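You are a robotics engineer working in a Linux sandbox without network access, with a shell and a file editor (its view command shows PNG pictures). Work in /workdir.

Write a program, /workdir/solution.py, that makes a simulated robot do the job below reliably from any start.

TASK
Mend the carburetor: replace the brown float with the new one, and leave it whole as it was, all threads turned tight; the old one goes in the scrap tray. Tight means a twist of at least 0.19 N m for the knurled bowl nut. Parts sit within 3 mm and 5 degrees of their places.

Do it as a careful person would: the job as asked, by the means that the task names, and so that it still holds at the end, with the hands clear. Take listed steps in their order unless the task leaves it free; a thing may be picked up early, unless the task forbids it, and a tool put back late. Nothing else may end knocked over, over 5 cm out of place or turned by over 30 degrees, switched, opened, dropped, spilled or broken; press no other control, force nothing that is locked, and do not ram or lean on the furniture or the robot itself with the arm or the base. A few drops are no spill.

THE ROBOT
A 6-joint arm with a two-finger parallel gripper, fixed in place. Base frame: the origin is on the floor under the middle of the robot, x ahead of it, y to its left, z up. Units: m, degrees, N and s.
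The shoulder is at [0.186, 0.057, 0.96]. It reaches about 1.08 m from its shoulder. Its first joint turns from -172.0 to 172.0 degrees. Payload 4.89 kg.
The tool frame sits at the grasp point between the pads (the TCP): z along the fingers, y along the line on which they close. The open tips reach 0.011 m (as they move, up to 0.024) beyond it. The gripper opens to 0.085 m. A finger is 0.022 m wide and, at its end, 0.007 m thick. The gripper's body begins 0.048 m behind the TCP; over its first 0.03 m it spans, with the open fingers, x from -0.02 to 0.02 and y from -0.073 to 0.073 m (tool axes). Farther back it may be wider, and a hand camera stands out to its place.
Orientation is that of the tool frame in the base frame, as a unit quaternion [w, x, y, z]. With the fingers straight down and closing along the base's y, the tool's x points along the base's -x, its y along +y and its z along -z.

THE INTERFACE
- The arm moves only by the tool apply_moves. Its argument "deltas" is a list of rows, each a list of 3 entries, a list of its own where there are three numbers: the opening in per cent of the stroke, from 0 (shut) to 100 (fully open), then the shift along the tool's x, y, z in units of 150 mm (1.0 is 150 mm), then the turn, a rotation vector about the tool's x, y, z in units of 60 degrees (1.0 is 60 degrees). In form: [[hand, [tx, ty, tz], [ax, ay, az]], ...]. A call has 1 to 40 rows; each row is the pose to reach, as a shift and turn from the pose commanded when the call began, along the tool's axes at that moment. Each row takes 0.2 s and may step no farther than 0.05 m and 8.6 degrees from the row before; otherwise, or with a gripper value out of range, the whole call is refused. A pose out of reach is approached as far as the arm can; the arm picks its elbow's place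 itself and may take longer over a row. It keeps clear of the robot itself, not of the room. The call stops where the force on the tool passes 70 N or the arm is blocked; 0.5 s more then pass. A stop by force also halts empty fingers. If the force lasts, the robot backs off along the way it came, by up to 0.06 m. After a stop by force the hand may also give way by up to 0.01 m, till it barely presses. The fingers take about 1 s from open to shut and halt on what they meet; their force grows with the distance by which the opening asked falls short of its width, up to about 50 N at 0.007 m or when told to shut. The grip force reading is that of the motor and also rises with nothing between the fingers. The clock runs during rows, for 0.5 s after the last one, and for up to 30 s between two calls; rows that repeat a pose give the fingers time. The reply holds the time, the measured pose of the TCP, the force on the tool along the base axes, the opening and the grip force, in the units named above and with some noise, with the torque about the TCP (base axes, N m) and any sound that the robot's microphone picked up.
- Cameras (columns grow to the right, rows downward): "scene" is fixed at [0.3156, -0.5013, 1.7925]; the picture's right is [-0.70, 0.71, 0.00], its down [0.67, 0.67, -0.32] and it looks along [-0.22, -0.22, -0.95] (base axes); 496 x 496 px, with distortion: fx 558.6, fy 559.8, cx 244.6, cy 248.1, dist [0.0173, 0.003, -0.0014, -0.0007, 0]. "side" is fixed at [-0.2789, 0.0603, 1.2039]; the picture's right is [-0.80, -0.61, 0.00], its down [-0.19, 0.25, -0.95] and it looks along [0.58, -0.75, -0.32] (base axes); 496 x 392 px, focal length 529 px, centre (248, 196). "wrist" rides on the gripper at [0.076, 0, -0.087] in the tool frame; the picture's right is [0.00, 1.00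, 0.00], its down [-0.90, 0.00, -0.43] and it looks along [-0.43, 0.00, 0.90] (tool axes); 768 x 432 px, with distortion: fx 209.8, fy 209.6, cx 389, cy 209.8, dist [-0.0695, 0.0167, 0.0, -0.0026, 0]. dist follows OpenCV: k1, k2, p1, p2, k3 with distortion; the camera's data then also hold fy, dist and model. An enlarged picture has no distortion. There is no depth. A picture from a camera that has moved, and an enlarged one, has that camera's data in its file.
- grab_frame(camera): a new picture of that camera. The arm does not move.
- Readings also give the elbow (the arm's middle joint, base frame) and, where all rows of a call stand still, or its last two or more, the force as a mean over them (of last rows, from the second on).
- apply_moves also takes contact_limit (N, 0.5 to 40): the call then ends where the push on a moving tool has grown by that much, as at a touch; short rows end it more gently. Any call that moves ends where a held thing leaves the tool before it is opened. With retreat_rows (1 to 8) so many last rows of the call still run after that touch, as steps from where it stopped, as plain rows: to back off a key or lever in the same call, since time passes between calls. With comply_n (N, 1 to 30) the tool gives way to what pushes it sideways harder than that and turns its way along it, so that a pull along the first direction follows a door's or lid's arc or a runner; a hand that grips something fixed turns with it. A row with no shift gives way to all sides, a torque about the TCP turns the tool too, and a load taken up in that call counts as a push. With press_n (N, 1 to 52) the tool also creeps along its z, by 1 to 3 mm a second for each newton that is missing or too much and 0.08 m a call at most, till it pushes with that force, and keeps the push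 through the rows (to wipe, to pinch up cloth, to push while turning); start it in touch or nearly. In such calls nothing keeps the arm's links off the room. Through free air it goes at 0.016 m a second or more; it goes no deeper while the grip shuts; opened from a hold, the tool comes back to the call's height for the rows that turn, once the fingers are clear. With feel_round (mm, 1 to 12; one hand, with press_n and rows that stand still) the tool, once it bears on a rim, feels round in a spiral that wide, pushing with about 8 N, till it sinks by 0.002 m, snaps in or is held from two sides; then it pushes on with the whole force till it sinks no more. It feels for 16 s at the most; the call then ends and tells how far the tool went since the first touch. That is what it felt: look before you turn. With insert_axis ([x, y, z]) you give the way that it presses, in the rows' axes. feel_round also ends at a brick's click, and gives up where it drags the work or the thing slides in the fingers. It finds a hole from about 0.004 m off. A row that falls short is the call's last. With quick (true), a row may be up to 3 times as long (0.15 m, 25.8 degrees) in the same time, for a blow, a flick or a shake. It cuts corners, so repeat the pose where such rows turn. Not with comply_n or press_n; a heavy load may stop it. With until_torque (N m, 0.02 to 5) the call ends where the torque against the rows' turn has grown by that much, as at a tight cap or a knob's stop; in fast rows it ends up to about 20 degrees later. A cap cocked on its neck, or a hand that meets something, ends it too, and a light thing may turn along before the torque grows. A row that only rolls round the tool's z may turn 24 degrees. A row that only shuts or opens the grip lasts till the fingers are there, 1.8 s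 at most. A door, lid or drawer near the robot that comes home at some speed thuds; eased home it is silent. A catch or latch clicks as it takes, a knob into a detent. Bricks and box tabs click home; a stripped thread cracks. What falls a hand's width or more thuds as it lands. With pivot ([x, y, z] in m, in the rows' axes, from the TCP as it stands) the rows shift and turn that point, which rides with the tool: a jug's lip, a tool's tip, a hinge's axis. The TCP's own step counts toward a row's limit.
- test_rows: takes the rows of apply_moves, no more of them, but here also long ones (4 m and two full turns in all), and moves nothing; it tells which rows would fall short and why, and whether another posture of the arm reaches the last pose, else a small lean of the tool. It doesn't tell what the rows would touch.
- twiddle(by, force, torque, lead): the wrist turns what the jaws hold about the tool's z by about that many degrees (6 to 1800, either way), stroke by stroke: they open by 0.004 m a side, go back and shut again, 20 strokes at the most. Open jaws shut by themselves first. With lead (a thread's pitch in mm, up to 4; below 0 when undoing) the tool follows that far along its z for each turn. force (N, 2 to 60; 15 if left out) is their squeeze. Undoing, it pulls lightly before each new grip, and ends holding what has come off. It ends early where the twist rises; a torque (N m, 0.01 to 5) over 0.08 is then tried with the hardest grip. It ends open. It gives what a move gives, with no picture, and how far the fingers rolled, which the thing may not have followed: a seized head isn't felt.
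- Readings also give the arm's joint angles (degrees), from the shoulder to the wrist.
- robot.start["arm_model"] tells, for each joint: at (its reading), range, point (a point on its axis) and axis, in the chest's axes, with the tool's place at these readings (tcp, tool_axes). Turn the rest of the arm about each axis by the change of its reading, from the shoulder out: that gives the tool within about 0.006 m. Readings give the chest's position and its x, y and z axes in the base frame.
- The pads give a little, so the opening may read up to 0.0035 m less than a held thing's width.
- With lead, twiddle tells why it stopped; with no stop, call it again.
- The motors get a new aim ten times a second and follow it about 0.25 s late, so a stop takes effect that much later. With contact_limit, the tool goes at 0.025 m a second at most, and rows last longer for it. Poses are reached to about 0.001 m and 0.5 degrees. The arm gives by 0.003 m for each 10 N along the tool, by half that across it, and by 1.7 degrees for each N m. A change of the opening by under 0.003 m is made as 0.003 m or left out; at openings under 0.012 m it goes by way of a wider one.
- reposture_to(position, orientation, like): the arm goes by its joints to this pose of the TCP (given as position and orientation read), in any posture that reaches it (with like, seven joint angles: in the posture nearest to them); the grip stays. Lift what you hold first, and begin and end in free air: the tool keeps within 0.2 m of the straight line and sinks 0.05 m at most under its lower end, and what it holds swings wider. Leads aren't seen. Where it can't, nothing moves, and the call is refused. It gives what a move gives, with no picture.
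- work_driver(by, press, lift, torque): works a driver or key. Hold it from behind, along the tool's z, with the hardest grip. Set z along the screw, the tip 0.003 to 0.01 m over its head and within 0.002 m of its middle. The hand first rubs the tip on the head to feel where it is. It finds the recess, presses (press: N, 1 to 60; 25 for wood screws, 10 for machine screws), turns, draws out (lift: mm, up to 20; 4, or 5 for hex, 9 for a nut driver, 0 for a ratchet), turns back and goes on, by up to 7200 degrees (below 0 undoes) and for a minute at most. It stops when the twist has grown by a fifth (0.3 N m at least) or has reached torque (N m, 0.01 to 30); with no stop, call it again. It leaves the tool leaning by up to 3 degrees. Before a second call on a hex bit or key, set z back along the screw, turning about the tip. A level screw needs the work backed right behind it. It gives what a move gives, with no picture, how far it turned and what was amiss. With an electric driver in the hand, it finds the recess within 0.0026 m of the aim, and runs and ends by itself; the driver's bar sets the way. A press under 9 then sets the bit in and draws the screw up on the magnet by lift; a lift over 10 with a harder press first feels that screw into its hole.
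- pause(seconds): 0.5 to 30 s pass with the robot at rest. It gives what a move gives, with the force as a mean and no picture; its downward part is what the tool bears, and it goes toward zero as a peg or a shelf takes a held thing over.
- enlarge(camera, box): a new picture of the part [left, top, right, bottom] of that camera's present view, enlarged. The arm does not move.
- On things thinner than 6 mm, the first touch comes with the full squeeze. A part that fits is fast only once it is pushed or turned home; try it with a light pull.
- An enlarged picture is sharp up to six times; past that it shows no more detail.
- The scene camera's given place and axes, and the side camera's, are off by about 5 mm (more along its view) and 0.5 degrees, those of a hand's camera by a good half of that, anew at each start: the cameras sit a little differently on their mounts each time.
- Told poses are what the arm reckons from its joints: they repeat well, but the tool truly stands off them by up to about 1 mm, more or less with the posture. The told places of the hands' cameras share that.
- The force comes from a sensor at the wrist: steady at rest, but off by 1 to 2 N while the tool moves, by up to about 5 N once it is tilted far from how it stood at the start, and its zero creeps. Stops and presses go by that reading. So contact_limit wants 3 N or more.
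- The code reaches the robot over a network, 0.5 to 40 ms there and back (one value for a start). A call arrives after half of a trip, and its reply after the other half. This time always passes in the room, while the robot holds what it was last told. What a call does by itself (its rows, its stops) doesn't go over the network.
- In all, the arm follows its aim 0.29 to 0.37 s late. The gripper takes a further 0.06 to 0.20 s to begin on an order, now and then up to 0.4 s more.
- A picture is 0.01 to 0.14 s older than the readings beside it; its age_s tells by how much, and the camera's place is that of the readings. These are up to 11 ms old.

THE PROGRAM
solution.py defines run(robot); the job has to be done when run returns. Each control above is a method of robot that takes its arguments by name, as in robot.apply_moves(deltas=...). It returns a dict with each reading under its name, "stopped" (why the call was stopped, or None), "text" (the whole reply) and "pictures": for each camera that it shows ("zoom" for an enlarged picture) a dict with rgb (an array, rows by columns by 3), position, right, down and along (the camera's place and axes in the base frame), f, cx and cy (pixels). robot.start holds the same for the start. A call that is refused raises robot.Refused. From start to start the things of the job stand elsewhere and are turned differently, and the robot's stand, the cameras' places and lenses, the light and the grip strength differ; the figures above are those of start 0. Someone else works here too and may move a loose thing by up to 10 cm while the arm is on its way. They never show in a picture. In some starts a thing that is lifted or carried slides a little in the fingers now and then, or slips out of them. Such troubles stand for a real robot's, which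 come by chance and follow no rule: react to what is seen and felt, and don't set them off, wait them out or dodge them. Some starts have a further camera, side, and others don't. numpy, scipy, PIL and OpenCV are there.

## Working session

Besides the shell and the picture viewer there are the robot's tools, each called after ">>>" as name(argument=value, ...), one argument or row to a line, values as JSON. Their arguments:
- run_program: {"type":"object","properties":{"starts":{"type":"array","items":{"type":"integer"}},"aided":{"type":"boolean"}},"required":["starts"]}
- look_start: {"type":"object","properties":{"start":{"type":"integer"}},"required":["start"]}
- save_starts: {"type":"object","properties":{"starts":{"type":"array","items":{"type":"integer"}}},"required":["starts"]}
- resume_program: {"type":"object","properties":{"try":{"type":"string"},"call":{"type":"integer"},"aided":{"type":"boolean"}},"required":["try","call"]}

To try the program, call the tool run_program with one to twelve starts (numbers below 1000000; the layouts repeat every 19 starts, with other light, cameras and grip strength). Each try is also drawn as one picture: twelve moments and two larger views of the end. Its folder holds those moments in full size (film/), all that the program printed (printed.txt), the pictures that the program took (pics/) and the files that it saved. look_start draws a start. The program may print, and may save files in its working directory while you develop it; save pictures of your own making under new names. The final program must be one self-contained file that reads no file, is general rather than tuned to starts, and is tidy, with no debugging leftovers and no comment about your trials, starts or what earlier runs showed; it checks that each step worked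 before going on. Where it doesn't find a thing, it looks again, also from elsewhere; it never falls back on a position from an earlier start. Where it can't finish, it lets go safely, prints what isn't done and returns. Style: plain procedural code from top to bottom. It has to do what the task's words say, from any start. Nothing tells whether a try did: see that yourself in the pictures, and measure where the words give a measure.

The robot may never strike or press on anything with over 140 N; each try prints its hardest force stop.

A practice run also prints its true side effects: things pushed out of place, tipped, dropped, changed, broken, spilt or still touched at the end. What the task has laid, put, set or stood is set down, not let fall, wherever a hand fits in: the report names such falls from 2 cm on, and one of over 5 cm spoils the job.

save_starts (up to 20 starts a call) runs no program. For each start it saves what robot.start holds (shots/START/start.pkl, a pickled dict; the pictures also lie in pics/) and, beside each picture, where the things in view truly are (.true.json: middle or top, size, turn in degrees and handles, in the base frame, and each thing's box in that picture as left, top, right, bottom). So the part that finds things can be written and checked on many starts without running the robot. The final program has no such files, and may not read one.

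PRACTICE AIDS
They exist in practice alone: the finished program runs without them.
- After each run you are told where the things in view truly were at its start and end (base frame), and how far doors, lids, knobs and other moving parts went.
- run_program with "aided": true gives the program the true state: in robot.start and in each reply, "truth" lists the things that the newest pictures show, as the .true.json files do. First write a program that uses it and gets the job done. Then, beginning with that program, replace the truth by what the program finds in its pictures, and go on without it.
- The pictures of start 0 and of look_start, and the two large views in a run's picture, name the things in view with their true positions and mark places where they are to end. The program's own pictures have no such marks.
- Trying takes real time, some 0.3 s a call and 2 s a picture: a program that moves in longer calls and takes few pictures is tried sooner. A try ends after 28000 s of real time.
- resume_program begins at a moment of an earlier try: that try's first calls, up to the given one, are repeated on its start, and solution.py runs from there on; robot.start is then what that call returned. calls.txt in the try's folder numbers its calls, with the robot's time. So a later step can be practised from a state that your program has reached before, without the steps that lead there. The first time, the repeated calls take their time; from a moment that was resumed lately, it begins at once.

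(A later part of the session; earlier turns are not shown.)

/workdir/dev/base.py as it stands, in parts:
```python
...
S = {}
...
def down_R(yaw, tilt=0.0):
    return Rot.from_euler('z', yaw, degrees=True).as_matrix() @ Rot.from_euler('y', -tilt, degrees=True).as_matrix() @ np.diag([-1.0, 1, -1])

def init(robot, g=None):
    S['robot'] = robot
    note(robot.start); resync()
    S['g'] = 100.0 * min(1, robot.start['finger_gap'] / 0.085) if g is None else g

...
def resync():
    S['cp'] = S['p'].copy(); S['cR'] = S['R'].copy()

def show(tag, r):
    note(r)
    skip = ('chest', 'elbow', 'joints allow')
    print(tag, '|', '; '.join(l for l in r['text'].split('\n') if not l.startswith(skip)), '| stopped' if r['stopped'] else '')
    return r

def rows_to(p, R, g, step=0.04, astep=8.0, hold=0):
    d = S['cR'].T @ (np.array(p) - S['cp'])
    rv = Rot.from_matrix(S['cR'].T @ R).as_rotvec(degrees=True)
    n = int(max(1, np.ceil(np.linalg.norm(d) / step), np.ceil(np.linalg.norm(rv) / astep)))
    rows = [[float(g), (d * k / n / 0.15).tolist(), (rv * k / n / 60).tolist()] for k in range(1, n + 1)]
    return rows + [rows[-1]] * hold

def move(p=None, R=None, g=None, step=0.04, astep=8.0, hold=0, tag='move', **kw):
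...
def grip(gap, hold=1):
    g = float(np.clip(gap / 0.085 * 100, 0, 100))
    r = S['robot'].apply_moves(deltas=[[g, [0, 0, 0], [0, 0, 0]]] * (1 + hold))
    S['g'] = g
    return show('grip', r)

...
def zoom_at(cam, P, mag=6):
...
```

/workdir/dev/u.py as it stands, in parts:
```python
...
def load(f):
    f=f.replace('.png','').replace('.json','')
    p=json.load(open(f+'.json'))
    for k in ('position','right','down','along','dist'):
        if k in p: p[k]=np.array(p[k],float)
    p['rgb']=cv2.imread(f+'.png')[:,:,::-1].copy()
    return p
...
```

```bash
cd /workdir; cat > dev/lay.py <<'EOF'
import pickle, json, numpy as np
for i in range(19):
    d=pickle.load(open(f'shots/{i}/start.pkl','rb'))
    t={}
    for cam in ('scene','wrist','side'):
        try:
            for x in json.load(open(f'shots/{i}/pics/000_{cam}.true.json'))['things']:
                t.setdefault(x['name'],x)
        except FileNotFoundError: pass
    c=np.array((t.get('knurled bowl nut') or t['float bowl'])['centre'])
    def pol(p): 
        return '(%.3f,%4.0f)'%(np.hypot(p[0]-0.06,p[1]), np.degrees(np.arctan2(p[1],p[0]-0.06)))
    f=t['new float']['centre']; tr=t['scrap tray'].get('top') or t['scrap tray']['centre']; b=t.get('carburetor parts board',{'centre':[0,0]})['centre']
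    lf=t.get('carburetor leaflet',{})
    print(i,'start',d['position'],pol(d['position']),'q',d['joint angles'][0],d['joint angles'][-1],'carb',c[:2],pol(c),'float',pol(f),'%.3f'%np.hypot(*(np.array(f)-c)[:2]),'tray',pol(tr),'board',pol(b), 'side' in d['pictures'], lf.get('centre'), lf.get('size'))
EOF
python dev/lay.py
```

```text
0 start [0.3667, -0.3523, 1.1404] (0.467, -49) q -65.6 -65.6 carb [-0.02  -0.725] (0.729, -96) float (0.600, -94) 0.132 tray (0.744, -84) board (0.060, 180) True None None
1 start [0.636, -0.0117, 1.1001] (0.576,  -1) q -14.6 -14.6 carb [ 0.925 -0.07 ] (0.868,  -5) float (0.946,  -7) 0.090 tray (0.748,  -2) board (0.060, 180) True None None
2 start [0.4114, -0.4512, 1.1403] (0.572, -52) q -65.6 -65.6 carb [ 0.875 -0.22 ] (0.844, -15) float (0.843,  -5) 0.149 tray (0.699,  -7) board (0.060, 180) True None None
3 start [0.5546, -0.0815, 1.0856] (0.501,  -9) q -24.9 -24.9 carb [ 0.775 -0.07 ] (0.718,  -6) float (0.823,  -2) 0.116 tray (0.740,  15) board (0.753, -21) True None None
4 start [0.3621, -0.2536, 1.0958] (0.394, -40) q -59.9 -59.9 carb [ 0.775 -0.17 ] (0.735, -13) float (0.610,   3) 0.231 tray (0.721,   7) board (0.060, 180) True None None
5 start [0.4133, -0.1896, 1.0922] (0.401, -28) q -47.6 -47.7 carb [ 0.825 -0.17 ] (0.784, -13) float (0.651,  -2) 0.186 tray (0.770,   7) board (0.060, 180) True None None
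6 start [-0.3987, -0.6648, 1.1464] (0.808,-125) q -134.1 -134.1 carb [-0.02  -0.825] (0.829, -96) float (0.858, -88) 0.115 tray (0.844, -78) board (0.060, 180) True None None
7 start [-0.1597, -0.7593, 1.0776] (0.790,-106) q -115.9 -115.8 carb [-0.02  -0.775] (0.779, -96) float (0.642, -86) 0.184 tray (0.821, -87) board (0.813,-110) True [-0.132, -1.068, 0.873] [0.42, 0.193, 0.265]
8 start [0.5476, 0.0704, 1.068] (0.493,   8) q -7.5 -7.5 carb [ 0.875 -0.22 ] (0.844, -15) float (0.721, -16) 0.124 tray (0.860,  -5) board (0.060, 180) True None None
9 start [0.542, -0.1435, 1.1305] (0.503, -17) q -32.0 -32.0 carb [ 0.825 -0.07 ] (0.768,  -5) float (0.734,   5) 0.138 tray (0.788,  14) board (0.060, 180) True None None
10 start [0.5609, -0.0104, 1.1159] (0.501,  -1) q -16.7 -16.6 carb [ 0.875 -0.12 ] (0.824,  -8) float (0.640,   0) 0.212 tray (0.827,  10) board (0.060, 180) True None None
11 start [0.4777, -0.3213, 1.0979] (0.527, -38) q -52.3 -52.3 carb [ 0.875 -0.12 ] (0.824,  -8) float (0.874,   1) 0.142 tray (0.827,  10) board (0.060, 180) True None None
12 start [0.5275, -0.1895, 1.1245] (0.504, -22) q -37.5 -37.5 carb [ 0.775 -0.07 ] (0.718,  -6) float (0.741,   6) 0.151 tray (0.740,  15) board (0.060, 180) True None None
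13 start [0.386, 0.2839, 1.0903] (0.432,  41) q 22.9 23.1 carb [ 0.825 -0.17 ] (0.784, -13) float (0.643,   1) 0.222 tray (0.770,   7) board (0.060, 180) True None None
14 start [-0.3497, -0.6924, 1.1466] (0.805,-121) q -130.2 -130.2 carb [-0.02  -0.875] (0.879, -95) float (0.950, -86) 0.161 tray (0.893, -78) board (0.060, 180) True None None
15 start [0.3357, -0.4311, 1.0899] (0.512, -57) q -72.6 -72.7 carb [ 0.825 -0.17 ] (0.784, -13) float (0.648, -10) 0.139 tray (0.702,   2) board (0.060, 180) True None None
16 start [0.5564, 0.0643, 1.1087] (0.501,   7) q -8.1 -8.1 carb [ 0.825 -0.17 ] (0.784, -13) float (0.662,  -8) 0.137 tray (0.770,   7) board (0.060, 180) True None None
17 start [0.5479, 0.2004, 1.1219] (0.527,  22) q 7.6 7.6 carb [ 0.875 -0.12 ] (0.824,  -8) float (0.776,   2) 0.154 tray (0.827,  10) board (0.060, 180) True None None
18 start [0.5515, -0.3351, 1.0397] (0.595, -34) q -47.3 -47.3 carb [ 0.875 -0.07 ] (0.818,  -5) float (0.802,   3) 0.111 tray (0.703,   7) board (0.847, -18) True None None
```

```bash
cd /workdir; cat > dev/e12.py <<'EOF'
import pickle
Z = np.array([0,0,1.0])
T = {}
LOG = []
def keep(r):
    for t in r.get('truth') or []:
        if 'centre' in t or t['name'] not in T or 'top' in t:
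            if t['name']=='scrap tray': t = dict(t, centre=t.get('top') or t['centre'])
            T[t['name']] = t
def snap(tag, cam, P=None, mag=6):
    robot = S['robot']
    if P is None:
        r = robot.grab_frame(camera=cam); pic = r['pictures'][cam]; truth = r.get('truth')
    else:
        pic = zoom_at(cam, P, mag); truth = S['truth']
    keep({'truth': truth})
    meta = {k: v for k, v in pic.items() if k != 'rgb'}
    LOG.append(dict(tag=tag, cam=cam, meta=meta, p=S['p'].copy(), R=S['R'].copy(), gap=S['last']['finger_gap'], truth=truth, png=cv2.imencode('.png', pic['rgb'][:,:,::-1])[1].tobytes()))
    names = {t['name']: t for t in truth or []}
    return names
def pr(name, names):
    t = names.get(name)
    print('     >>', name, t and (t['centre'], t['tilt'], t['yaw']), ' rel', t and (S['R'].T @ (np.array(t['centre']) - S['p']) * 1000).round(1))
    return t
def radial(P): return np.degrees(np.arctan2(P[1], P[0] - 0.06))
def at(P, z): return np.array([P[0], P[1], z])
def reach(p, R):
    r = S['robot'].test_rows(deltas=rows_to(p, R, S['g'], 0.1, 20))
    return 'would fall short' not in r['text'] or 'none' in r['text'].split('would fall short')[1][:10], r['text']
def lean_for(P, z):
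    rad = np.hypot(P[0]-0.06, P[1])
    lim = np.interp(z, [0.77,0.84,0.9,0.95,1.0], [0.925,0.918,0.906,0.893,0.877]) - 0.006
    return max(0, np.ceil((rad - lim) / 0.004))
PARTS = {  # name: open, close, tcp above centre, height
 'knurled bowl nut': (0.040, 0.020, 0.0205, 0.015),
 'red sealing washer': (0.028, 0.016, 0.020, 0.003),
 'float bowl': (0.066, 0.047, 0.013, 0.036),
 'brown float': (0.054, 0.037, 0.018, 0.02),
 'new float': (0.054, 0.037, 0.018, 0.02)}
def pick(name, near, yaw=None):
    op, cl, dz, h = PARTS[name]
    P = np.array(near, float)
    for i in range(4):
        R = down_R(radial(P), lean_for(P, 0.91))
        move(at(S['cp'], max(S['cp'][2], 0.91)), g=op/0.00085)
        move(at(P, 0.91), R)
        if P[2] < 0.8:
            R = down_R(radial(P), lean_for(P, 0.82))
            snap('high '+name, 'wrist')
            move(at(P, P[2]+h/2+0.06), R, step=0.004, contact_limit=6)
        names = snap('over '+name, 'wrist', P, 4)
        t = pr(name, names)
        if not t:
            names = snap('lost '+name, 'wrist'); t = pr(name, names)
        if not t:
            names = snap('lost '+name, 'scene'); t = pr(name, names)
        if not t: print('LOST', name); return False
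        Q = np.array(t['centre'])
        if np.linalg.norm((Q-P)[:2]) > 0.004:
            print('MOVED', name, P, Q); P = Q; continue
        if np.linalg.norm((Q-P)[:2]) > 0.001 or P[2] < 0.8: P = Q
        if t['tilt'] > 10 and t['tilt'] < 170: print('TIPPED', name); return False
        wash = name.endswith('washer') and P[2] < 0.75
        move(at(P, P[2] + dz - (0.003 if wash else 0)), R, step=0.003, contact_limit=4)
        t = pr(name, snap('down '+name, 'wrist', P, 5))
        if t and np.linalg.norm((np.array(t['centre'])-P)[:2]) > 0.004:
            print('MOVED late', name); P = np.array(t['centre']); continue
        r = grip(cl)
        pr(name, snap('gripped '+name, 'wrist', P, 5))
        if r['gripper_force'] > 5: return True
        print('MISSED', name)
    return False
def carry(name, P, R):
    for p, RR in ((at(S['cp'], 0.91), S['cR']), (at(P, 0.91), R)):
        r = move(p, RR, step=0.02)
        t = pr(name, snap('carry '+name, 'wrist', S['p'] + S['R'] @ [0,0,0.018], 4))
        if r['gripper_force'] < 5 or r['stopped']:
            print('DROPPED', name, r['text'].split('\n')[-1])
            S['robot'].pause(seconds=3)
            pr(name, snap('dropped '+name, 'wrist')); pr(name, snap('dropped '+name, 'scene'))
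            return None
    return t
def shift(name, src, dst, zc):
    op, cl, dz, h = PARTS[name]
    for i in range(4):
        if src is not None and not pick(name, src): return False
        lean = np.degrees(np.arccos(-S['cR'][2,2]))
        R = down_R(radial(dst), lean)
        t = carry(name, dst, R)
        if t is None:
            src = T[name]['centre']; continue
        off = np.array(t['centre']) - S['p']
        if np.linalg.norm(off[:2]) < 0.0012 and lean < 1: off[:2] = 0
        if zc < 0.8:
            move(at(dst, zc + 0.025) - off, R, step=0.02)
            pr(name, snap('low '+name, 'wrist', S['p'] + S['R'] @ [0,0,0.018], 4))
        for dx, dy in [(0,0),(1,0),(0,1),(-1,0),(0,-1),(1,1),(-1,1),(-1,-1),(1,-1)]:
            d = np.array([dx,dy,0])*0.001
            move(at(dst + d - off, S['cp'][2] + (0.002 if dx or dy else 0)), R)
            r = move(at(dst, zc - 0.003) + d - off, R, step=0.003, contact_limit=4)
            t = pr(name, snap('placed '+name, 'wrist', S['p'] + S['R'] @ [0,0,0.018], 4))
            if zc < 0.8 or t['centre'][2] < zc + 0.002: break
            print('NOT SEATED')
        if r['gripper_force'] < 5:
            print('DROPPED late', name)
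        if name.endswith('nut') and zc > 0.8: return True
        grip(op)
        move(at(S['cp'], zc + h/2 + 0.055))
        t = pr(name, snap('left '+name, 'wrist', at(dst, zc), 4))
        if t and np.linalg.norm(np.array(t['centre']) - at(dst, zc)) < (0.003 if zc > 0.8 else 0.02): return True
        src = T[name]['centre']
    return False

def run(robot):
    try: job(robot)
    finally: pickle.dump(LOG, open('log.pkl', 'wb'))

def job(robot):
    init(robot); keep(robot.start)
    snap('start', 'scene'); snap('start', 'wrist')
    C = np.array((T.get('knurled bowl nut') or T['float bowl'])['centre']); C[2] = 0
    snap('carb', 'scene', at(C, 0.84), 6)
    a = radial(C); e = np.array([np.cos(np.radians(a)), np.sin(np.radians(a)), 0]); l = np.cross(Z, e)
    R0 = down_R(a)
    move(at(C - 0.10*e, 1.04), R0)
    snap('survey', 'wrist'); snap('survey', 'wrist', at(C, 0.84), 6); snap('survey', 'scene')
    move(at(C - 0.02*e, 0.93), R0)
    snap('near', 'wrist', at(C, 0.85), 5)
    for dy in (-70, 70, 0):
        move(at(C, 0.91), down_R(a + dy))
        snap('calib', 'wrist', at(C, 0.85), 5); snap('around', 'wrist')
    F = np.array(T['new float']['centre']); Tr = np.array(T['scrap tray']['centre'])
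    spots = []
    for u in (0.13, 0.16, 0.2, 0.24):
        for v in (0, -0.07, 0.07, -0.14, 0.14):
            P = C - u*e + v*l
            if np.linalg.norm((P-F)[:2]) > 0.07 and np.linalg.norm((P-Tr)[:2]) > 0.125 and all(np.linalg.norm(P-q) > 0.069 for q in spots) and not (P[0] < 0.03 and P[1] < -0.4): spots.append(P)
    print(C, spots)
    NUT, WASH, BOWL, OLD, NEW = PARTS
    if not pick(NUT, at(C, 0.8545)): return
    for i in range(8):
        r = show('twiddle', robot.twiddle(by=-720, lead=-1, force=30, torque=1))
        resync()
        if 'come off' in r['text']: break
        move(at(C, S['p'][2]), R0, g=0.04/0.00085)
    S['g'] = 0.020/0.00085
    pr(NUT, snap('off', 'wrist', at(C, 0.86), 5))
    if not shift(NUT, None, spots[0], 0.7475): return
    if not shift(WASH, at(C, 0.8455), spots[1], 0.7415): return
    if not shift(BOWL, at(C, 0.826), spots[2], 0.758): return
    snap('tray', 'scene'); snap('tray', 'wrist'); Tr2 = np.array(T['scrap tray']['centre'])
    if not shift(OLD, at(C, 0.822), at(Tr2, 0), 0.754): return
    move(at(S['cp'], 0.91)); move(at(C, 0.91), R0); snap('bare', 'wrist', at(C, 0.84), 5)
    if not shift(NEW, F, C, 0.822): return
    if not shift(BOWL, at(spots[2], 0.758), C, 0.826): return
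    if not shift(WASH, at(spots[1], 0.7415), C, 0.8455): return
    if not shift(NUT, at(spots[0], 0.7475), C, 0.8605): return
    for i in range(10):
        r = show('twiddle', robot.twiddle(by=540, lead=1, force=20, torque=0.3))
        resync()
        move(at(C, S['p'][2]), R0, g=0.04/0.00085)
        pr(NUT, snap('screw', 'wrist', at(C, 0.86), 5))
        if 'rose' in r['text']: break
    move(at(C, 0.91), R0)
    pr(NUT, snap('end', 'wrist', at(C, 0.85), 5))
    move(at(C - 0.1*e, 1.0), R0)
    snap('end', 'scene')
    print('DONE')
EOF
cat dev/base.py dev/e12.py > solution.py
```

```text
(no output)
```

>>> run_program(
  starts=[2,4,5,8],
  aided=true,
)

```text
start 2: the program ran to its end; ended at 431 s after 181 calls; force stops 0; side effects: cb washer is still touched; picture: runs/013_start2/film.png
truly, at the start (base frame, m): new float middle [0.9, -0.073, 0.75], turned 72.0 degrees; float bowl middle [0.875, -0.22, 0.826], turned -90.0 degrees; knurled bowl nut middle [0.875, -0.22, 0.854], turned -90.0 degrees; scrap tray top [0.754, -0.083, 0.744], turned 31.0 degrees; blue-topped workpiece middle [0.44, -0.475, 0.75], turned 180.0 degrees; short parallel middle [0.415, -0.57, 0.748], turned 180.0 degrees; short parallel middle [0.465, -0.57, 0.748], turned 180.0 degrees; strap clamp middle [0.443, -0.645, 0.745], turned 180.0 degrees
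truly, at the end (base frame, m): new float middle [0.875, -0.22, 0.822], turned 61.0 degrees; float bowl middle [0.875, -0.22, 0.826], turned -90.0 degrees; red sealing washer middle [0.712, -0.318, 0.742], turned -93.0 degrees; knurled bowl nut middle [0.732, -0.254, 0.747], turned -96.0 degrees; brown float middle [0.754, -0.083, 0.754], turned -82.0 degrees; scrap tray top [0.754, -0.083, 0.744], turned 31.0 degrees; carburetor parts board middle [0.865, -0.415, 0.752], turned -90.0 degrees; scrap tray middle [0.754, -0.083, 0.755], turned 31.0 degrees; blue-topped workpiece middle [0.44, -0.475, 0.75], turned 180.0 degrees; short parallel middle [0.465, -0.57, 0.748], turned 180.0 degrees; short parallel middle [0.415, -0.57, 0.748], turned 180.0 degrees; strap clamp middle [0.443, -0.645, 0.745], turned 180.0 degrees; carburetor leaflet middle [1.146, -0.266, 0.873], turned -99.0 degrees
ap: 0.0285; gripper_force: 0.7; joint angles: [-36.7, 46.7, 0.0, 82.2, 128.9, 89.9, -10.8]; stopped in row 15: the force on the tool changed by as much as was asked; the commanded pose now lies on the row's line, as far along as the tool got | stopped
     >> red sealing washer ([0.713, -0.318, 0.741], 0, -93.0)  rel [ 0.4  0.5 22. ]
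grip | clock: 417.4; position: [0.7128, -0.319, 0.7637]; orientation: [0.0, 0.224, 0.975, 0.001]; wrist_force: [0.1, -0.7, 3.1]; mean force: [0.2, -0.39, 2.99]; moment: [-0.02, 0.04, 0.01]; finger_gap: 0.0163; gripper_force: 4.1; joint angles: [-36.7, 46.7, 0.0, 82.2, 128.8, 89.9, -10.8] 
     >> red sealing washer ([0.713, -0.319, 0.741], 0, -93.0)  rel [-0.2  0.  22.7]
MISSED red sealing washer
move | clock: 418.9; position: [0.7132, -0.3187, 0.91]; orientation: [0.001, 0.224, 0.975, 0.001]; wrist_force: [-0.1, 0.3, 0.7]; moment: [-0.05, -0.03, 0.0]; finger_gap: 0.0285; gripper_force: 0.2; joint angles: [-36.6, 36.4, 0.0, 76.1, 112.5, 89.9, -10.7] 
move | clock: 419.7; position: [0.7132, -0.3187, 0.9096]; orientation: [0.0, 0.224, 0.975, 0.001]; wrist_force: [0.0, 0.2, 0.1]; moment: [-0.04, -0.02, -0.01]; finger_gap: 0.0285; gripper_force: 0.0; joint angles: [-36.7, 36.4, 0.0, 76.1, 112.5, 89.9, -10.7] 
move | clock: 425.8; position: [0.7135, -0.3183, 0.8028]; orientation: [0.0, 0.224, 0.975, 0.001]; wrist_force: [0.3, -0.6, 1.3]; moment: [0.09, 0.03, 0.01]; finger_gap: 0.0285; gripper_force: 0.1; joint angles: [-36.6, 43.5, 0.0, 81.3, 124.8, 89.9, -10.7] 
     >> red sealing washer ([0.712, -0.318, 0.741], 0, -93.0)  rel [ 1.5 -0.5 61.8]
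move | clock: 429.4; position: [0.7122, -0.3181, 0.7629]; orientation: [0.0, 0.224, 0.975, 0.001]; wrist_force: [0.6, -0.3, 1.9]; moment: [0.04, 0.06, 0.01]; finger_gap: 0.0285; gripper_force: 0.2; joint angles: [-36.6, 46.6, 0.0, 82.4, 129.0, 90.0, -10.7]; stopped in row 15: the force on the tool changed by as much as was asked; the commanded pose now lies on the row's line, as far along as the tool got | stopped
     >> red sealing washer ([0.712, -0.318, 0.741], 0, -93.0)  rel [ 0.2 -0.  21.9]
grip | clock: 430.9; position: [0.7121, -0.3182, 0.7635]; orientation: [0.0, 0.224, 0.975, 0.0]; wrist_force: [0.5, -0.3, 3.3]; mean force: [0.33, -0.43, 2.91]; moment: [-0.02, 0.06, -0.01]; finger_gap: 0.0163; gripper_force: 0.6; joint angles: [-36.6, 46.6, 0.0, 82.4, 128.9, 90.0, -10.7] 
     >> red sealing washer ([0.712, -0.318, 0.742], 0, -93.0)  rel [ 0.2  0.1 21.5]
MISSED red sealing washer

start 4: the program ran to its end; ended at 624 s after 199 calls; force stops 0; side effects: none; picture: runs/013_start4/film.png
truly, at the start (base frame, m): new float middle [0.669, 0.035, 0.75], turned -4.0 degrees; float bowl middle [0.775, -0.17, 0.826], turned -90.0 degrees; knurled bowl nut middle [0.775, -0.17, 0.854], turned -90.0 degrees; scrap tray top [0.775, 0.09, 0.744], turned -90.0 degrees; blue-topped workpiece middle [0.34, -0.425, 0.75], turned 180.0 degrees; short parallel middle [0.365, -0.52, 0.748], turned 180.0 degrees; short parallel middle [0.315, -0.52, 0.748], turned 180.0 degrees
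truly, at the end (base frame, m): new float middle [0.775, -0.17, 0.822], turned -21.0 degrees; float bowl middle [0.775, -0.17, 0.826], turned -92.0 degrees; red sealing washer middle [0.775, -0.17, 0.845], turned -88.0 degrees; knurled bowl nut middle [0.775, -0.17, 0.854], turned -111.0 degrees; brown float middle [0.775, 0.091, 0.754], turned -68.0 degrees; scrap tray top [0.775, 0.09, 0.744], turned -90.0 degrees; carburetor parts board middle [0.765, -0.365, 0.752], turned -90.0 degrees; scrap tray middle [0.775, 0.09, 0.755], turned -90.0 degrees; carburetor leaflet middle [1.004, -0.106, 0.873], turned -101.0 degrees; tall flange nut middle [0.731, 0.211, 0.754], turned -90.0 degrees; bearing cup middle [0.797, 0.211, 0.761], turned -90.0 degrees
02]; finger_gap: 0.0371; gripper_force: 0.1; joint angles: [-23.7, 39.8, 0.0, 75.4, 114.3, 90.5, -10.3]; fingers rolled: 540.0; strokes: 5 
move | clock: 563.6; position: [0.7747, -0.1697, 0.8762]; orientation: [0.001, 0.117, 0.993, 0.0]; wrist_force: [1.1, -0.4, 0.1]; moment: [0.07, 0.15, -0.01]; finger_gap: 0.0403; gripper_force: 0.1; joint angles: [-23.9, 39.3, 0.0, 76.5, 115.9, 90.0, -10.4] 
     >> knurled bowl nut ([0.775, -0.17, 0.856], 0, 92.0)  rel [-0.3 -0.2 20.2]
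twiddle | clock: 605.4; position: [0.775, -0.1697, 0.8748]; orientation: [0.003, 0.116, 0.993, -0.005]; wrist_force: [1.0, 0.0, -0.2]; mean force: [1.02, -0.03, -0.29]; moment: [0.02, 0.14, -0.01]; finger_gap: 0.0371; gripper_force: 0.1; joint angles: [-23.7, 39.3, 0.0, 76.9, 116.6, 90.5, -10.4]; fingers rolled: 540.0; strokes: 5 
move | clock: 607.0; position: [0.775, -0.1698, 0.8747]; orientation: [0.002, 0.116, 0.993, -0.001]; wrist_force: [1.2, -0.1, -0.2]; moment: [0.03, 0.17, -0.01]; finger_gap: 0.0403; gripper_force: 0.0; joint angles: [-23.9, 39.4, 0.0, 76.7, 116.3, 90.0, -10.6] 
     >> knurled bowl nut ([0.775, -0.17, 0.854], 0, -88.0)  rel [ 0.  -0.2 20.7]
twiddle | clock: 620.4; position: [0.7751, -0.1699, 0.8749]; orientation: [0.0, 0.306, 0.952, -0.001]; wrist_force: [1.0, -0.4, 0.2]; mean force: [0.98, -0.31, 0.27]; moment: [0.07, 0.16, 0.0]; finger_gap: 0.0365; gripper_force: 0.0; joint angles: [-23.8, 39.5, 0.0, 76.3, 115.8, 90.1, 11.8]; fingers rolled: 8.0; strokes: 2; stopped: the twist at the wrist rose to the torque asked for | stopped
move | clock: 621.7; position: [0.7751, -0.1699, 0.8748]; orientation: [0.0, 0.116, 0.993, -0.001]; wrist_force: [1.3, -0.1, 0.5]; moment: [0.02, 0.18, 0.0]; finger_gap: 0.0403; gripper_force: 0.1; joint angles: [-23.8, 39.5, 0.0, 76.4, 115.9, 90.1, -10.5] 
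     >> knurled bowl nut ([0.775, -0.17, 0.854], 0, -111.0)  rel [ 0.1 -0.1 20.8]
move | clock: 622.6; position: [0.7749, -0.1696, 0.9094]; orientation: [0.0, 0.117, 0.993, -0.001]; wrist_force: [0.8, -0.3, -0.2]; moment: [0.06, 0.13, 0.0]; finger_gap: 0.0403; gripper_force: 0.0; joint angles: [-23.8, 37.5, 0.0, 74.3, 111.8, 90.1, -10.5] 
     >> knurled bowl nut ([0.775, -0.17, 0.854], 0, -111.0)  rel [-0.2 -0.3 55.4]
move | clock: 624.2; position: [0.6778, -0.1472, 1.0003]; orientation: [0.001, 0.117, 0.993, -0.001]; wrist_force: [1.5, -0.2, 0.0]; moment: [0.03, 0.23, -0.03]; finger_gap: 0.0403; gripper_force: 0.1; joint angles: [-25.6, 20.1, 0.0, 87.2, 107.5, 90.1, -12.2] 
DONE

start 5: the program ran to its end; ended at 634 s after 199 calls; force stops 0; side effects: none; picture: runs/013_start5/film.png
truly, at the start (base frame, m): new float middle [0.711, -0.023, 0.75], turned 172.0 degrees; float bowl middle [0.825, -0.17, 0.826], turned -90.0 degrees; knurled bowl nut middle [0.825, -0.17, 0.854], turned -90.0 degrees; scrap tray top [0.825, 0.09, 0.744], turned -90.0 degrees; blue-topped workpiece middle [0.39, -0.425, 0.75], turned 180.0 degrees
truly, at the end (base frame, m): new float middle [0.825, -0.17, 0.822], turned 162.0 degrees; float bowl middle [0.825, -0.17, 0.826], turned -91.0 degrees; red sealing washer middle [0.825, -0.17, 0.845], turned -88.0 degrees; knurled bowl nut middle [0.825, -0.17, 0.854], turned -110.0 degrees; brown float middle [0.825, 0.09, 0.754], turned -70.0 degrees; scrap tray top [0.825, 0.09, 0.744], turned -90.0 degrees; carburetor parts board middle [0.815, -0.365, 0.752], turned -90.0 degrees; scrap tray middle [0.825, 0.09, 0.755], turned -90.0 degrees; carburetor leaflet middle [1.123, -0.191, 0.873],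 turned -77.0 degrees; tall flange nut middle [0.781, 0.211, 0.754], turned -90.0 degrees; bearing cup middle [0.847, 0.211, 0.761], turned -90.0 degrees
0.02, 0.0]; finger_gap: 0.036; gripper_force: 0.1; joint angles: [-22.6, 45.9, 0.0, 64.4, 109.9, 89.4, -10.8]; fingers rolled: 540.0; strokes: 5 
move | clock: 572.1; position: [0.8254, -0.1695, 0.878]; orientation: [0.0, 0.111, 0.994, 0.001]; wrist_force: [-0.7, -0.8, 0.1]; moment: [0.12, -0.11, 0.0]; finger_gap: 0.04; gripper_force: 0.0; joint angles: [-22.4, 45.8, 0.0, 64.5, 110.2, 89.9, -9.6] 
     >> knurled bowl nut ([0.825, -0.17, 0.856], 0, 93.0)  rel [ 0.3 -0.6 22. ]
twiddle | clock: 614.6; position: [0.8251, -0.1707, 0.8767]; orientation: [-0.002, 0.111, 0.994, 0.005]; wrist_force: [-0.2, -0.3, -0.7]; mean force: [-0.23, -0.21, -0.63]; moment: [0.06, -0.03, 0.0]; finger_gap: 0.036; gripper_force: 0.2; joint angles: [-22.6, 46.0, 0.0, 64.3, 109.9, 89.5, -9.9]; fingers rolled: 540.0; strokes: 5 
move | clock: 616.2; position: [0.8252, -0.1696, 0.8769]; orientation: [-0.001, 0.106, 0.994, 0.001]; wrist_force: [-0.2, -0.6, -0.2]; moment: [0.1, -0.02, 0.0]; finger_gap: 0.04; gripper_force: 0.1; joint angles: [-22.4, 45.9, 0.0, 64.5, 110.3, 89.9, -10.2] 
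     >> knurled bowl nut ([0.825, -0.17, 0.854], 0, -87.0)  rel [ 0.1 -0.5 22.9]
twiddle | clock: 630.1; position: [0.8251, -0.1703, 0.8771]; orientation: [0.0, 0.292, 0.956, 0.0]; wrist_force: [-0.4, 0.3, -0.2]; mean force: [-0.37, 0.43, -0.05]; moment: [-0.02, -0.07, 0.01]; finger_gap: 0.036; gripper_force: 0.0; joint angles: [-22.4, 45.9, 0.0, 64.6, 110.4, 90.0, 11.6]; fingers rolled: 7.0; strokes: 2; stopped: the twist at the wrist rose to the torque asked for | stopped
move | clock: 631.4; position: [0.8251, -0.1703, 0.8772]; orientation: [-0.001, 0.109, 0.994, 0.0]; wrist_force: [-0.3, -0.4, -0.9]; moment: [0.07, -0.06, 0.0]; finger_gap: 0.0403; gripper_force: 0.1; joint angles: [-22.4, 45.9, 0.0, 64.5, 110.3, 90.0, -9.9] 
     >> knurled bowl nut ([0.825, -0.17, 0.854], 0, -110.0)  rel [ 0.1  0.3 23.2]
move | clock: 632.4; position: [0.8247, -0.1703, 0.9093]; orientation: [0.0, 0.11, 0.994, 0.0]; wrist_force: [-0.1, -0.4, -0.6]; moment: [0.08, -0.01, 0.0]; finger_gap: 0.0403; gripper_force: 0.1; joint angles: [-22.4, 44.3, 0.0, 62.5, 106.7, 90.0, -9.8] 
     >> knurled bowl nut ([0.825, -0.17, 0.854], 0, -110.0)  rel [-0.2  0.4 55.3]
move | clock: 633.9; position: [0.7273, -0.1485, 0.9996]; orientation: [0.001, 0.11, 0.994, 0.0]; wrist_force: [-0.3, -0.4, -0.3]; moment: [0.09, -0.03, -0.01]; finger_gap: 0.0403; gripper_force: 0.1; joint angles: [-23.9, 26.7, 0.0, 77.9, 104.6, 89.9, -11.3] 
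DONE

start 8: the program ran to its end; ended at 290 s after 85 calls; force stops 0; side effects: cb washer is still touched; picture: runs/013_start8/film.png
truly, at the start (base frame, m): new float middle [0.754, -0.194, 0.75], turned 155.0 degrees; float bowl middle [0.875, -0.22, 0.826], turned -90.0 degrees; knurled bowl nut middle [0.875, -0.22, 0.854], turned -90.0 degrees; scrap tray top [0.916, -0.079, 0.744], turned -99.0 degrees; tall flange nut middle [0.831, 0.161, 0.754], turned -90.0 degrees; tall flange nut middle [0.831, 0.217, 0.754], turned -90.0 degrees
truly, at the end (base frame, m): new float middle [0.754, -0.194, 0.75], turned 155.0 degrees; float bowl middle [0.875, -0.22, 0.826], turned -90.0 degrees; red sealing washer middle [0.875, -0.22, 0.845], turned -83.0 degrees; knurled bowl nut middle [0.768, -0.119, 0.747], turned -85.0 degrees; scrap tray top [0.916, -0.079, 0.744], turned -99.0 degrees; scrap tray middle [0.916, -0.079, 0.755], turned -99.0 degrees; carburetor parts board middle [0.865, -0.415, 0.752], turned -90.0 degrees; carburetor leaflet middle [1.224, -0.237, 0.873], turned -84.0 degrees; bearing cup middle [0.897, 0.161, 0.761], turned -90.0 degrees; tall flange nut middle [0.831, 0.161, 0.754], turned -90.0 degrees; bearing cup middle [0.897, 0.217, 0.761], turned -90.0 degrees
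: [-24.2, 54.2, 0.0, 44.3, 98.7, 90.0, -9.1] 
move | clock: 277.1; position: [0.8746, -0.2201, 0.9098]; orientation: [0.002, 0.132, 0.991, -0.001]; wrist_force: [-0.6, 0.3, 0.2]; moment: [-0.03, -0.08, -0.01]; finger_gap: 0.0283; gripper_force: 0.0; joint angles: [-24.2, 54.2, 0.0, 44.2, 98.7, 90.0, -9.1] 
     >> red sealing washer ([0.875, -0.22, 0.845], 0, -83.0)  rel [-0.1  0.3 64.8]
move | clock: 281.0; position: [0.8751, -0.2197, 0.8647]; orientation: [0.002, 0.132, 0.991, -0.001]; wrist_force: [-0.4, 0.4, 0.2]; moment: [-0.04, -0.06, 0.01]; finger_gap: 0.0283; gripper_force: 0.1; joint angles: [-24.2, 55.8, 0.0, 47.8, 103.9, 90.0, -9.0] 
     >> red sealing washer ([0.875, -0.22, 0.845], 0, -83.0)  rel [ 0.1 -0.3 19.7]
grip | clock: 282.5; position: [0.8752, -0.2197, 0.8647]; orientation: [0.002, 0.132, 0.991, -0.001]; wrist_force: [-0.2, 0.2, 0.2]; mean force: [-0.25, 0.27, 0.33]; moment: [-0.01, -0.04, 0.01]; finger_gap: 0.0164; gripper_force: 0.0; joint angles: [-24.2, 55.8, 0.0, 47.8, 103.9, 90.0, -9.0] 
     >> red sealing washer ([0.875, -0.219, 0.846], 0, -83.0)  rel [ 0.5  0.7 18.7]
MISSED red sealing washer
move | clock: 283.6; position: [0.875, -0.2195, 0.9093]; orientation: [0.002, 0.132, 0.991, -0.001]; wrist_force: [-0.5, 0.3, -0.5]; moment: [-0.03, -0.09, -0.01]; finger_gap: 0.0276; gripper_force: 0.1; joint angles: [-24.2, 54.2, 0.0, 44.2, 98.6, 90.0, -9.0] 
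move | clock: 284.4; position: [0.8751, -0.2196, 0.9097]; orientation: [0.002, 0.132, 0.991, -0.001]; wrist_force: [-0.4, 0.4, -0.1]; moment: [-0.02, -0.06, -0.01]; finger_gap: 0.0276; gripper_force: 0.0; joint angles: [-24.2, 54.2, 0.0, 44.2, 98.6, 90.0, -9.0] 
     >> red sealing washer ([0.875, -0.22, 0.845], 0, -83.0)  rel [ 0.3 -0.3 64.7]
move | clock: 288.3; position: [0.8751, -0.2198, 0.8645]; orientation: [0.002, 0.132, 0.991, -0.001]; wrist_force: [-0.5, 0.3, 0.5]; moment: [-0.03, -0.06, -0.01]; finger_gap: 0.0276; gripper_force: 0.1; joint angles: [-24.2, 55.9, 0.0, 47.8, 103.8, 90.0, -9.0] 
     >> red sealing washer ([0.875, -0.22, 0.845], 0, -83.0)  rel [ 0.1 -0.2 19.5]
grip | clock: 289.5; position: [0.8751, -0.2199, 0.8647]; orientation: [0.002, 0.132, 0.991, -0.001]; wrist_force: [-0.2, 0.4, 0.7]; mean force: [-0.22, 0.34, 0.69]; moment: [-0.04, -0.01, -0.01]; finger_gap: 0.0168; gripper_force: 4.5; joint angles: [-24.2, 55.9, 0.0, 47.8, 103.8, 90.0, -9.0] 
     >> red sealing washer ([0.875, -0.22, 0.845], 0, -83.0)  rel [ 0.2 -0.1 19.7]
MISSED red sealing washer
```

```bash
cd /workdir; ls runs/013_start2 | head; for s in 2 4 5 8; do echo == $s; grep -E -A1 '^grip|MOVED|DROP|NOT SEATED|LOST|MISSED' runs/013_start$s/printed.txt | sed -E 's/position.*finger_gap/gap/; s/joint angles.*\]//' | grep -v '^--' | grep -v '^move' | cut -c1-150 | head -48; done
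```

```text
calls.txt
film
film.png
log.pkl
pics
printed.txt
solution.py
== 2
grip | clock: 21.2; gap: 0.024; gripper_force: 25.7;  
     >> knurled bowl nut ([0.875, -0.22, 0.854], 0, -90.0)  rel [-0.5  0.2 21.6]
grip | clock: 250.1; gap: 0.0403; gripper_force: 0.1;  
grip | clock: 258.6; gap: 0.0173; gripper_force: 37.4;  
     >> red sealing washer ([0.875, -0.22, 0.846], 0, -90.0)  rel [ 0.1  0.2 19.4]
DROPPED late red sealing washer
grip | clock: 269.5; gap: 0.0275; gripper_force: 0.1;  
grip | clock: 280.2; gap: 0.0512; gripper_force: 25.2;  
     >> float bowl ([0.875, -0.22, 0.826], 0, -90.0)  rel [ 0.2 -0.3 12.7]
grip | clock: 291.6; gap: 0.0664; gripper_force: 0.0;  
grip | clock: 302.5; gap: 0.0384; gripper_force: 17.4;  
     >> brown float ([0.875, -0.219, 0.822], 0, -90.0)  rel [ 0.3  0.8 18.3]
grip | clock: 313.7; gap: 0.0541; gripper_force: 0.1;  
grip | clock: 333.1; gap: 0.0387; gripper_force: 17.1;  
     >> new float ([0.9, -0.072, 0.75], 0, 71.0)  rel [ 0.2  0.8 18.5]
grip | clock: 345.9; gap: 0.0541; gripper_force: 0.1;  
grip | clock: 361.9; gap: 0.0512; gripper_force: 21.6;  
     >> float bowl ([0.664, -0.236, 0.758], 0, -97.0)  rel [ 0.1 -0.3 12.7]
grip | clock: 375.0; gap: 0.0664; gripper_force: 0.0;  
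grip | clock: 390.6; gap: 0.0168; gripper_force: 0.8;  
     >> red sealing washer ([0.713, -0.321, 0.741], 0, -93.0)  rel [ 0.4 -0.1 22.4]
MISSED red sealing washer
grip | clock: 404.1; gap: 0.0163; gripper_force: 3.4;  
     >> red sealing washer ([0.713, -0.32, 0.742], 0, -93.0)  rel [ 0.5  0.5 21.5]
MISSED red sealing washer
grip | clock: 417.4; gap: 0.0163; gripper_force: 4.1;  
     >> red sealing washer ([0.713, -0.319, 0.741], 0, -93.0)  rel [-0.2  0.  22.7]
MISSED red sealing washer
grip | clock: 430.9; gap: 0.0163; gripper_force: 0.6;  
     >> red sealing washer ([0.712, -0.318, 0.742], 0, -93.0)  rel [ 0.2  0.1 21.5]
MISSED red sealing washer
== 4
grip | clock: 21.2; gap: 0.0243; gripper_force: 23.7;  
     >> knurled bowl nut ([0.775, -0.17, 0.854], 0, -90.0)  rel [-0.3 -0.1 21. ]
grip | clock: 255.4; gap: 0.0403; gripper_force: 0.0;  
grip | clock: 264.2; gap: 0.0176; gripper_force: 21.0;  
     >> red sealing washer ([0.775, -0.17, 0.846], 1, -90.0)  rel [ 0.2 -0.4 20. ]
grip | clock: 274.9; gap: 0.0275; gripper_force: 0.0;  
grip | clock: 285.8; gap: 0.0509; gripper_force: 19.7;  
     >> float bowl ([0.775, -0.17, 0.826], 0, -90.0)  rel [-0.2 -0.5 12.8]
grip | clock: 296.7; gap: 0.0659; gripper_force: 0.1;  
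grip | clock: 307.7; gap: 0.0387; gripper_force: 20.9;  
     >> brown float ([0.775, -0.17, 0.822], 0, -90.0)  rel [ 0.4 -0.3 18.2]
grip | clock: 320.1; gap: 0.0541; gripper_force: 0.1;  
grip | clock: 340.3; gap: 0.0397; gripper_force: 16.7;  
     >> new float ([0.669, 0.035, 0.75], 0, -4.0)  rel [ 0.2 -0.  18.4]
grip | clock: 354.7; gap: 0.0536; gripper_force: 0.1;  
grip | clock: 370.7; gap: 0.0504; gripper_force: 17.6;  
     >> float bowl ([0.665, -0.072, 0.758], 0, -86.0)  rel [ 0.2 -0.1 13.2]
grip | clock: 383.4; gap: 0.0659; gripper_force: 0.0;  
grip | clock: 399.3; gap: 0.0173; gripper_force: 35.6;  
     >> red sealing washer ([0.632, -0.208, 0.741], 0, -94.0)  rel [ 0.1  0.2 22.8]
grip | clock: 410.3; gap: 0.028; gripper_force: 0.0;  
grip | clock: 425.2; gap: 0.024; gripper_force: 20.2;  
     >> knurled bowl nut ([0.649, -0.14, 0.748], 0, -89.0)  rel [ 0.  -0.3 19.3]
== 5
grip | clock: 21.2; gap: 0.0245; gripper_force: 18.1;  
     >> knurled bowl nut ([0.825, -0.17, 0.854], 0, -90.0)  rel [ 0.4  0.3 21.8]
grip | clock: 259.4; gap: 0.0403; gripper_force: 0.0;  
grip | clock: 268.9; gap: 0.0177; gripper_force: 17.5;  
     >> red sealing washer ([0.825, -0.17, 0.846], 1, -90.0)  rel [-0.2 -0.1 19.6]
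grip | clock: 279.9; gap: 0.0276; gripper_force: 0.1;  
grip | clock: 291.5; gap: 0.0508; gripper_force: 17.5;  
     >> float bowl ([0.825, -0.17, 0.826], 0, -90.0)  rel [-0.1 -0.1 13. ]
grip | clock: 303.1; gap: 0.0663; gripper_force: 0.0;  
grip | clock: 314.5; gap: 0.0387; gripper_force: 17.7;  
     >> brown float ([0.825, -0.17, 0.822], 1, -90.0)  rel [ 0.3  0.1 18.2]
grip | clock: 326.6; gap: 0.0542; gripper_force: 0.1;  
grip | clock: 345.3; gap: 0.0397; gripper_force: 17.0;  
     >> new float ([0.711, -0.023, 0.75], 0, 172.0)  rel [ 0.3 -0.  18.2]
grip | clock: 359.0; gap: 0.0539; gripper_force: 0.1;  
grip | clock: 375.5; gap: 0.0508; gripper_force: 17.3;  
     >> float bowl ([0.668, -0.279, 0.758], 0, -102.0)  rel [ 0.3  0.3 12.8]
grip | clock: 388.8; gap: 0.0663; gripper_force: 0.0;  
grip | clock: 404.4; gap: 0.017; gripper_force: 17.8;  
     >> red sealing washer ([0.684, -0.209, 0.741], 0, -94.0)  rel [-0.2  0.6 22.9]
grip | clock: 415.6; gap: 0.0279; gripper_force: 0.1;  
grip | clock: 431.4; gap: 0.0239; gripper_force: 17.1;  
     >> knurled bowl nut ([0.699, -0.141, 0.748], 1, -88.0)  rel [-0.9  0.  19.6]
== 8
grip | clock: 21.3; gap: 0.0241; gripper_force: 22.0;  
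     >> knurled bowl nut ([0.875, -0.22, 0.854], 0, -90.0)  rel [ 0.3  0.  21.1]
grip | clock: 247.0; gap: 0.0403; gripper_force: 0.0;  
grip | clock: 255.6; gap: 0.0171; gripper_force: 45.7;  
     >> red sealing washer ([0.875, -0.219, 0.846], 0, -89.0)  rel [ 0.2  0.7 19.7]
DROPPED red sealing washer stopped in row 2: the held thing left the tool; the commanded pose is now the measured one
     >> red sealing washer ([0.875, -0.219, 0.845], 0, -89.0)  rel [ 0.4  0.7 48. ]
grip | clock: 267.9; gap: 0.0168; gripper_force: 0.5;  
     >> red sealing washer ([0.875, -0.219, 0.846], 0, -84.0)  rel [ 0.6  0.3 18.5]
MISSED red sealing washer
grip | clock: 275.2; gap: 0.0168; gripper_force: 4.0;  
     >> red sealing washer ([0.875, -0.22, 0.846], 0, -83.0)  rel [ 0.   0.1 18.7]
MISSED red sealing washer
grip | clock: 282.5; gap: 0.0164; gripper_force: 0.0;  
     >> red sealing washer ([0.875, -0.219, 0.846], 0, -83.0)  rel [ 0.5  0.7 18.7]
MISSED red sealing washer
grip | clock: 289.5; gap: 0.0168; gripper_force: 4.5;  
     >> red sealing washer ([0.875, -0.22, 0.845], 0, -83.0)  rel [ 0.2 -0.1 19.7]
MISSED red sealing washer
```

```bash
cd /workdir; cat > dev/lg.py <<'EOF'
import pickle, cv2, numpy as np, sys
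np.set_printoptions(precision=4, suppress=True, linewidth=200)
def log(run):
    L = pickle.load(open(f'/workdir/runs/{run}/log.pkl','rb'))
    return L
def pic(e):
    p = dict(e['meta']); p['rgb'] = cv2.imdecode(np.frombuffer(e['png'],np.uint8),1)[:,:,::-1].copy()
    for k in ('position','right','down','along','dist'):
        if k in p: p[k]=np.array(p[k],float)
    return p
def sheet(items, out, cols, size):
    ims=[]
    for im,lab in items:
        im=np.ascontiguousarray(im[:,:,::-1]); h,w=im.shape[:2]; s=size/w
        im=cv2.resize(im,(size,round(h*s)),interpolation=cv2.INTER_AREA if s<1 else cv2.INTER_CUBIC)
        cv2.putText(im,lab,(3,14),0,0.45,(0,255,255),1); ims.append(im)
    rows=[]
    for i in range(0,len(ims),cols):
        r=ims[i:i+cols]; H=max(x.shape[0] for x in r)
        c=np.zeros((H,size*cols,3),np.uint8)
        for j,x in enumerate(r): c[:x.shape[0],j*size:(j+1)*size]=x
        rows.append(c)
    cv2.imwrite(out,np.vstack(rows))
if __name__=='__main__':
    import re
    items=[]
    for run in sys.argv[4:]:
        for i,e in enumerate(log(run)):
            if re.search(sys.argv[3], e['tag']): items.append((pic(e)['rgb'], f"{run} {i} {e['tag']} {e['gap']}"))
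    sheet(items,'/tmp/m1.png',int(sys.argv[1]),int(sys.argv[2])); print(len(items))
EOF
python dev/lg.py 4 450 '(gripped|carry|placed) red' 013_start2 013_start8; grep -A14 -m1 '^grip.*0.0173' runs/013_start2/printed.txt | sed -E 's/orientation.*wrist_force/F/; s/joint angles.*\]//' | cut -c1-220
```

```text
14
grip | clock: 258.6; position: [0.8751, -0.2202, 0.8654]; F: [0.0, 0.2, 1.0]; mean force: [0.05, -0.01, 1.16]; moment: [-0.02, -0.01, 0.03]; finger_gap: 0.0173; gripper_force: 37.4;  
     >> red sealing washer ([0.875, -0.22, 0.846], 0, -90.0)  rel [ 0.1  0.2 19.4]
move | clock: 259.9; position: [0.8754, -0.2203, 0.9101]; F: [0.2, -1.1, 0.0]; moment: [0.15, 0.02, -0.02]; finger_gap: 0.0173; gripper_force: 46.0;  
     >> red sealing washer ([0.875, -0.22, 0.89], 0, -90.0)  rel [ 0.4  0.2 20.1]
move | clock: 262.6; position: [0.7136, -0.3216, 0.9095]; F: [0.8, 0.0, 0.8]; moment: [0.0, 0.11, 0.01]; finger_gap: 0.0173; gripper_force: 45.8;  
     >> red sealing washer ([0.713, -0.321, 0.889], 0, -101.0)  rel [ 0.7  0.2 20.5]
move | clock: 264.6; position: [0.7136, -0.3215, 0.787]; F: [1.1, -0.1, 1.3]; moment: [0.02, 0.15, 0.01]; finger_gap: 0.0173; gripper_force: 45.9;  
     >> red sealing washer ([0.714, -0.321, 0.767], 0, -101.0)  rel [-0.2  0.5 20. ]
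move | clock: 265.5; position: [0.7135, -0.3214, 0.7869]; F: [1.1, -0.1, 1.3]; mean force: [0.99, -0.11, 1.3]; moment: [0.02, 0.13, 0.01]; finger_gap: 0.0173; gripper_force: 45.3;  
move | clock: 268.2; position: [0.7134, -0.3215, 0.7635]; F: [1.0, 0.1, 1.5]; moment: [-0.08, 0.09, 0.02]; finger_gap: 0.0168; gripper_force: 0.8; ; stopped in row 10: the force on the tool changed by as much as was aske
     >> red sealing washer ([0.713, -0.321, 0.742], 0, -92.0)  rel [ 0.6  0.2 21.5]
DROPPED late red sealing washer
grip | clock: 269.5; position: [0.7134, -0.3215, 0.7635]; F: [0.6, 0.6, 0.3]; mean force: [0.67, 0.43, 0.58]; moment: [-0.1, 0.08, 0.01]; finger_gap: 0.0275; gripper_force: 0.1;  
move | clock: 270.3; position: [0.7133, -0.3213, 0.7978]; F: [0.2, -0.6, -0.2]; moment: [0.09, 0.01, -0.02]; finger_gap: 0.0275; gripper_force: 0.1;  
     >> red sealing washer ([0.713, -0.321, 0.741], 0, -93.0)  rel [ 0.5 -0.1 56.8]
```

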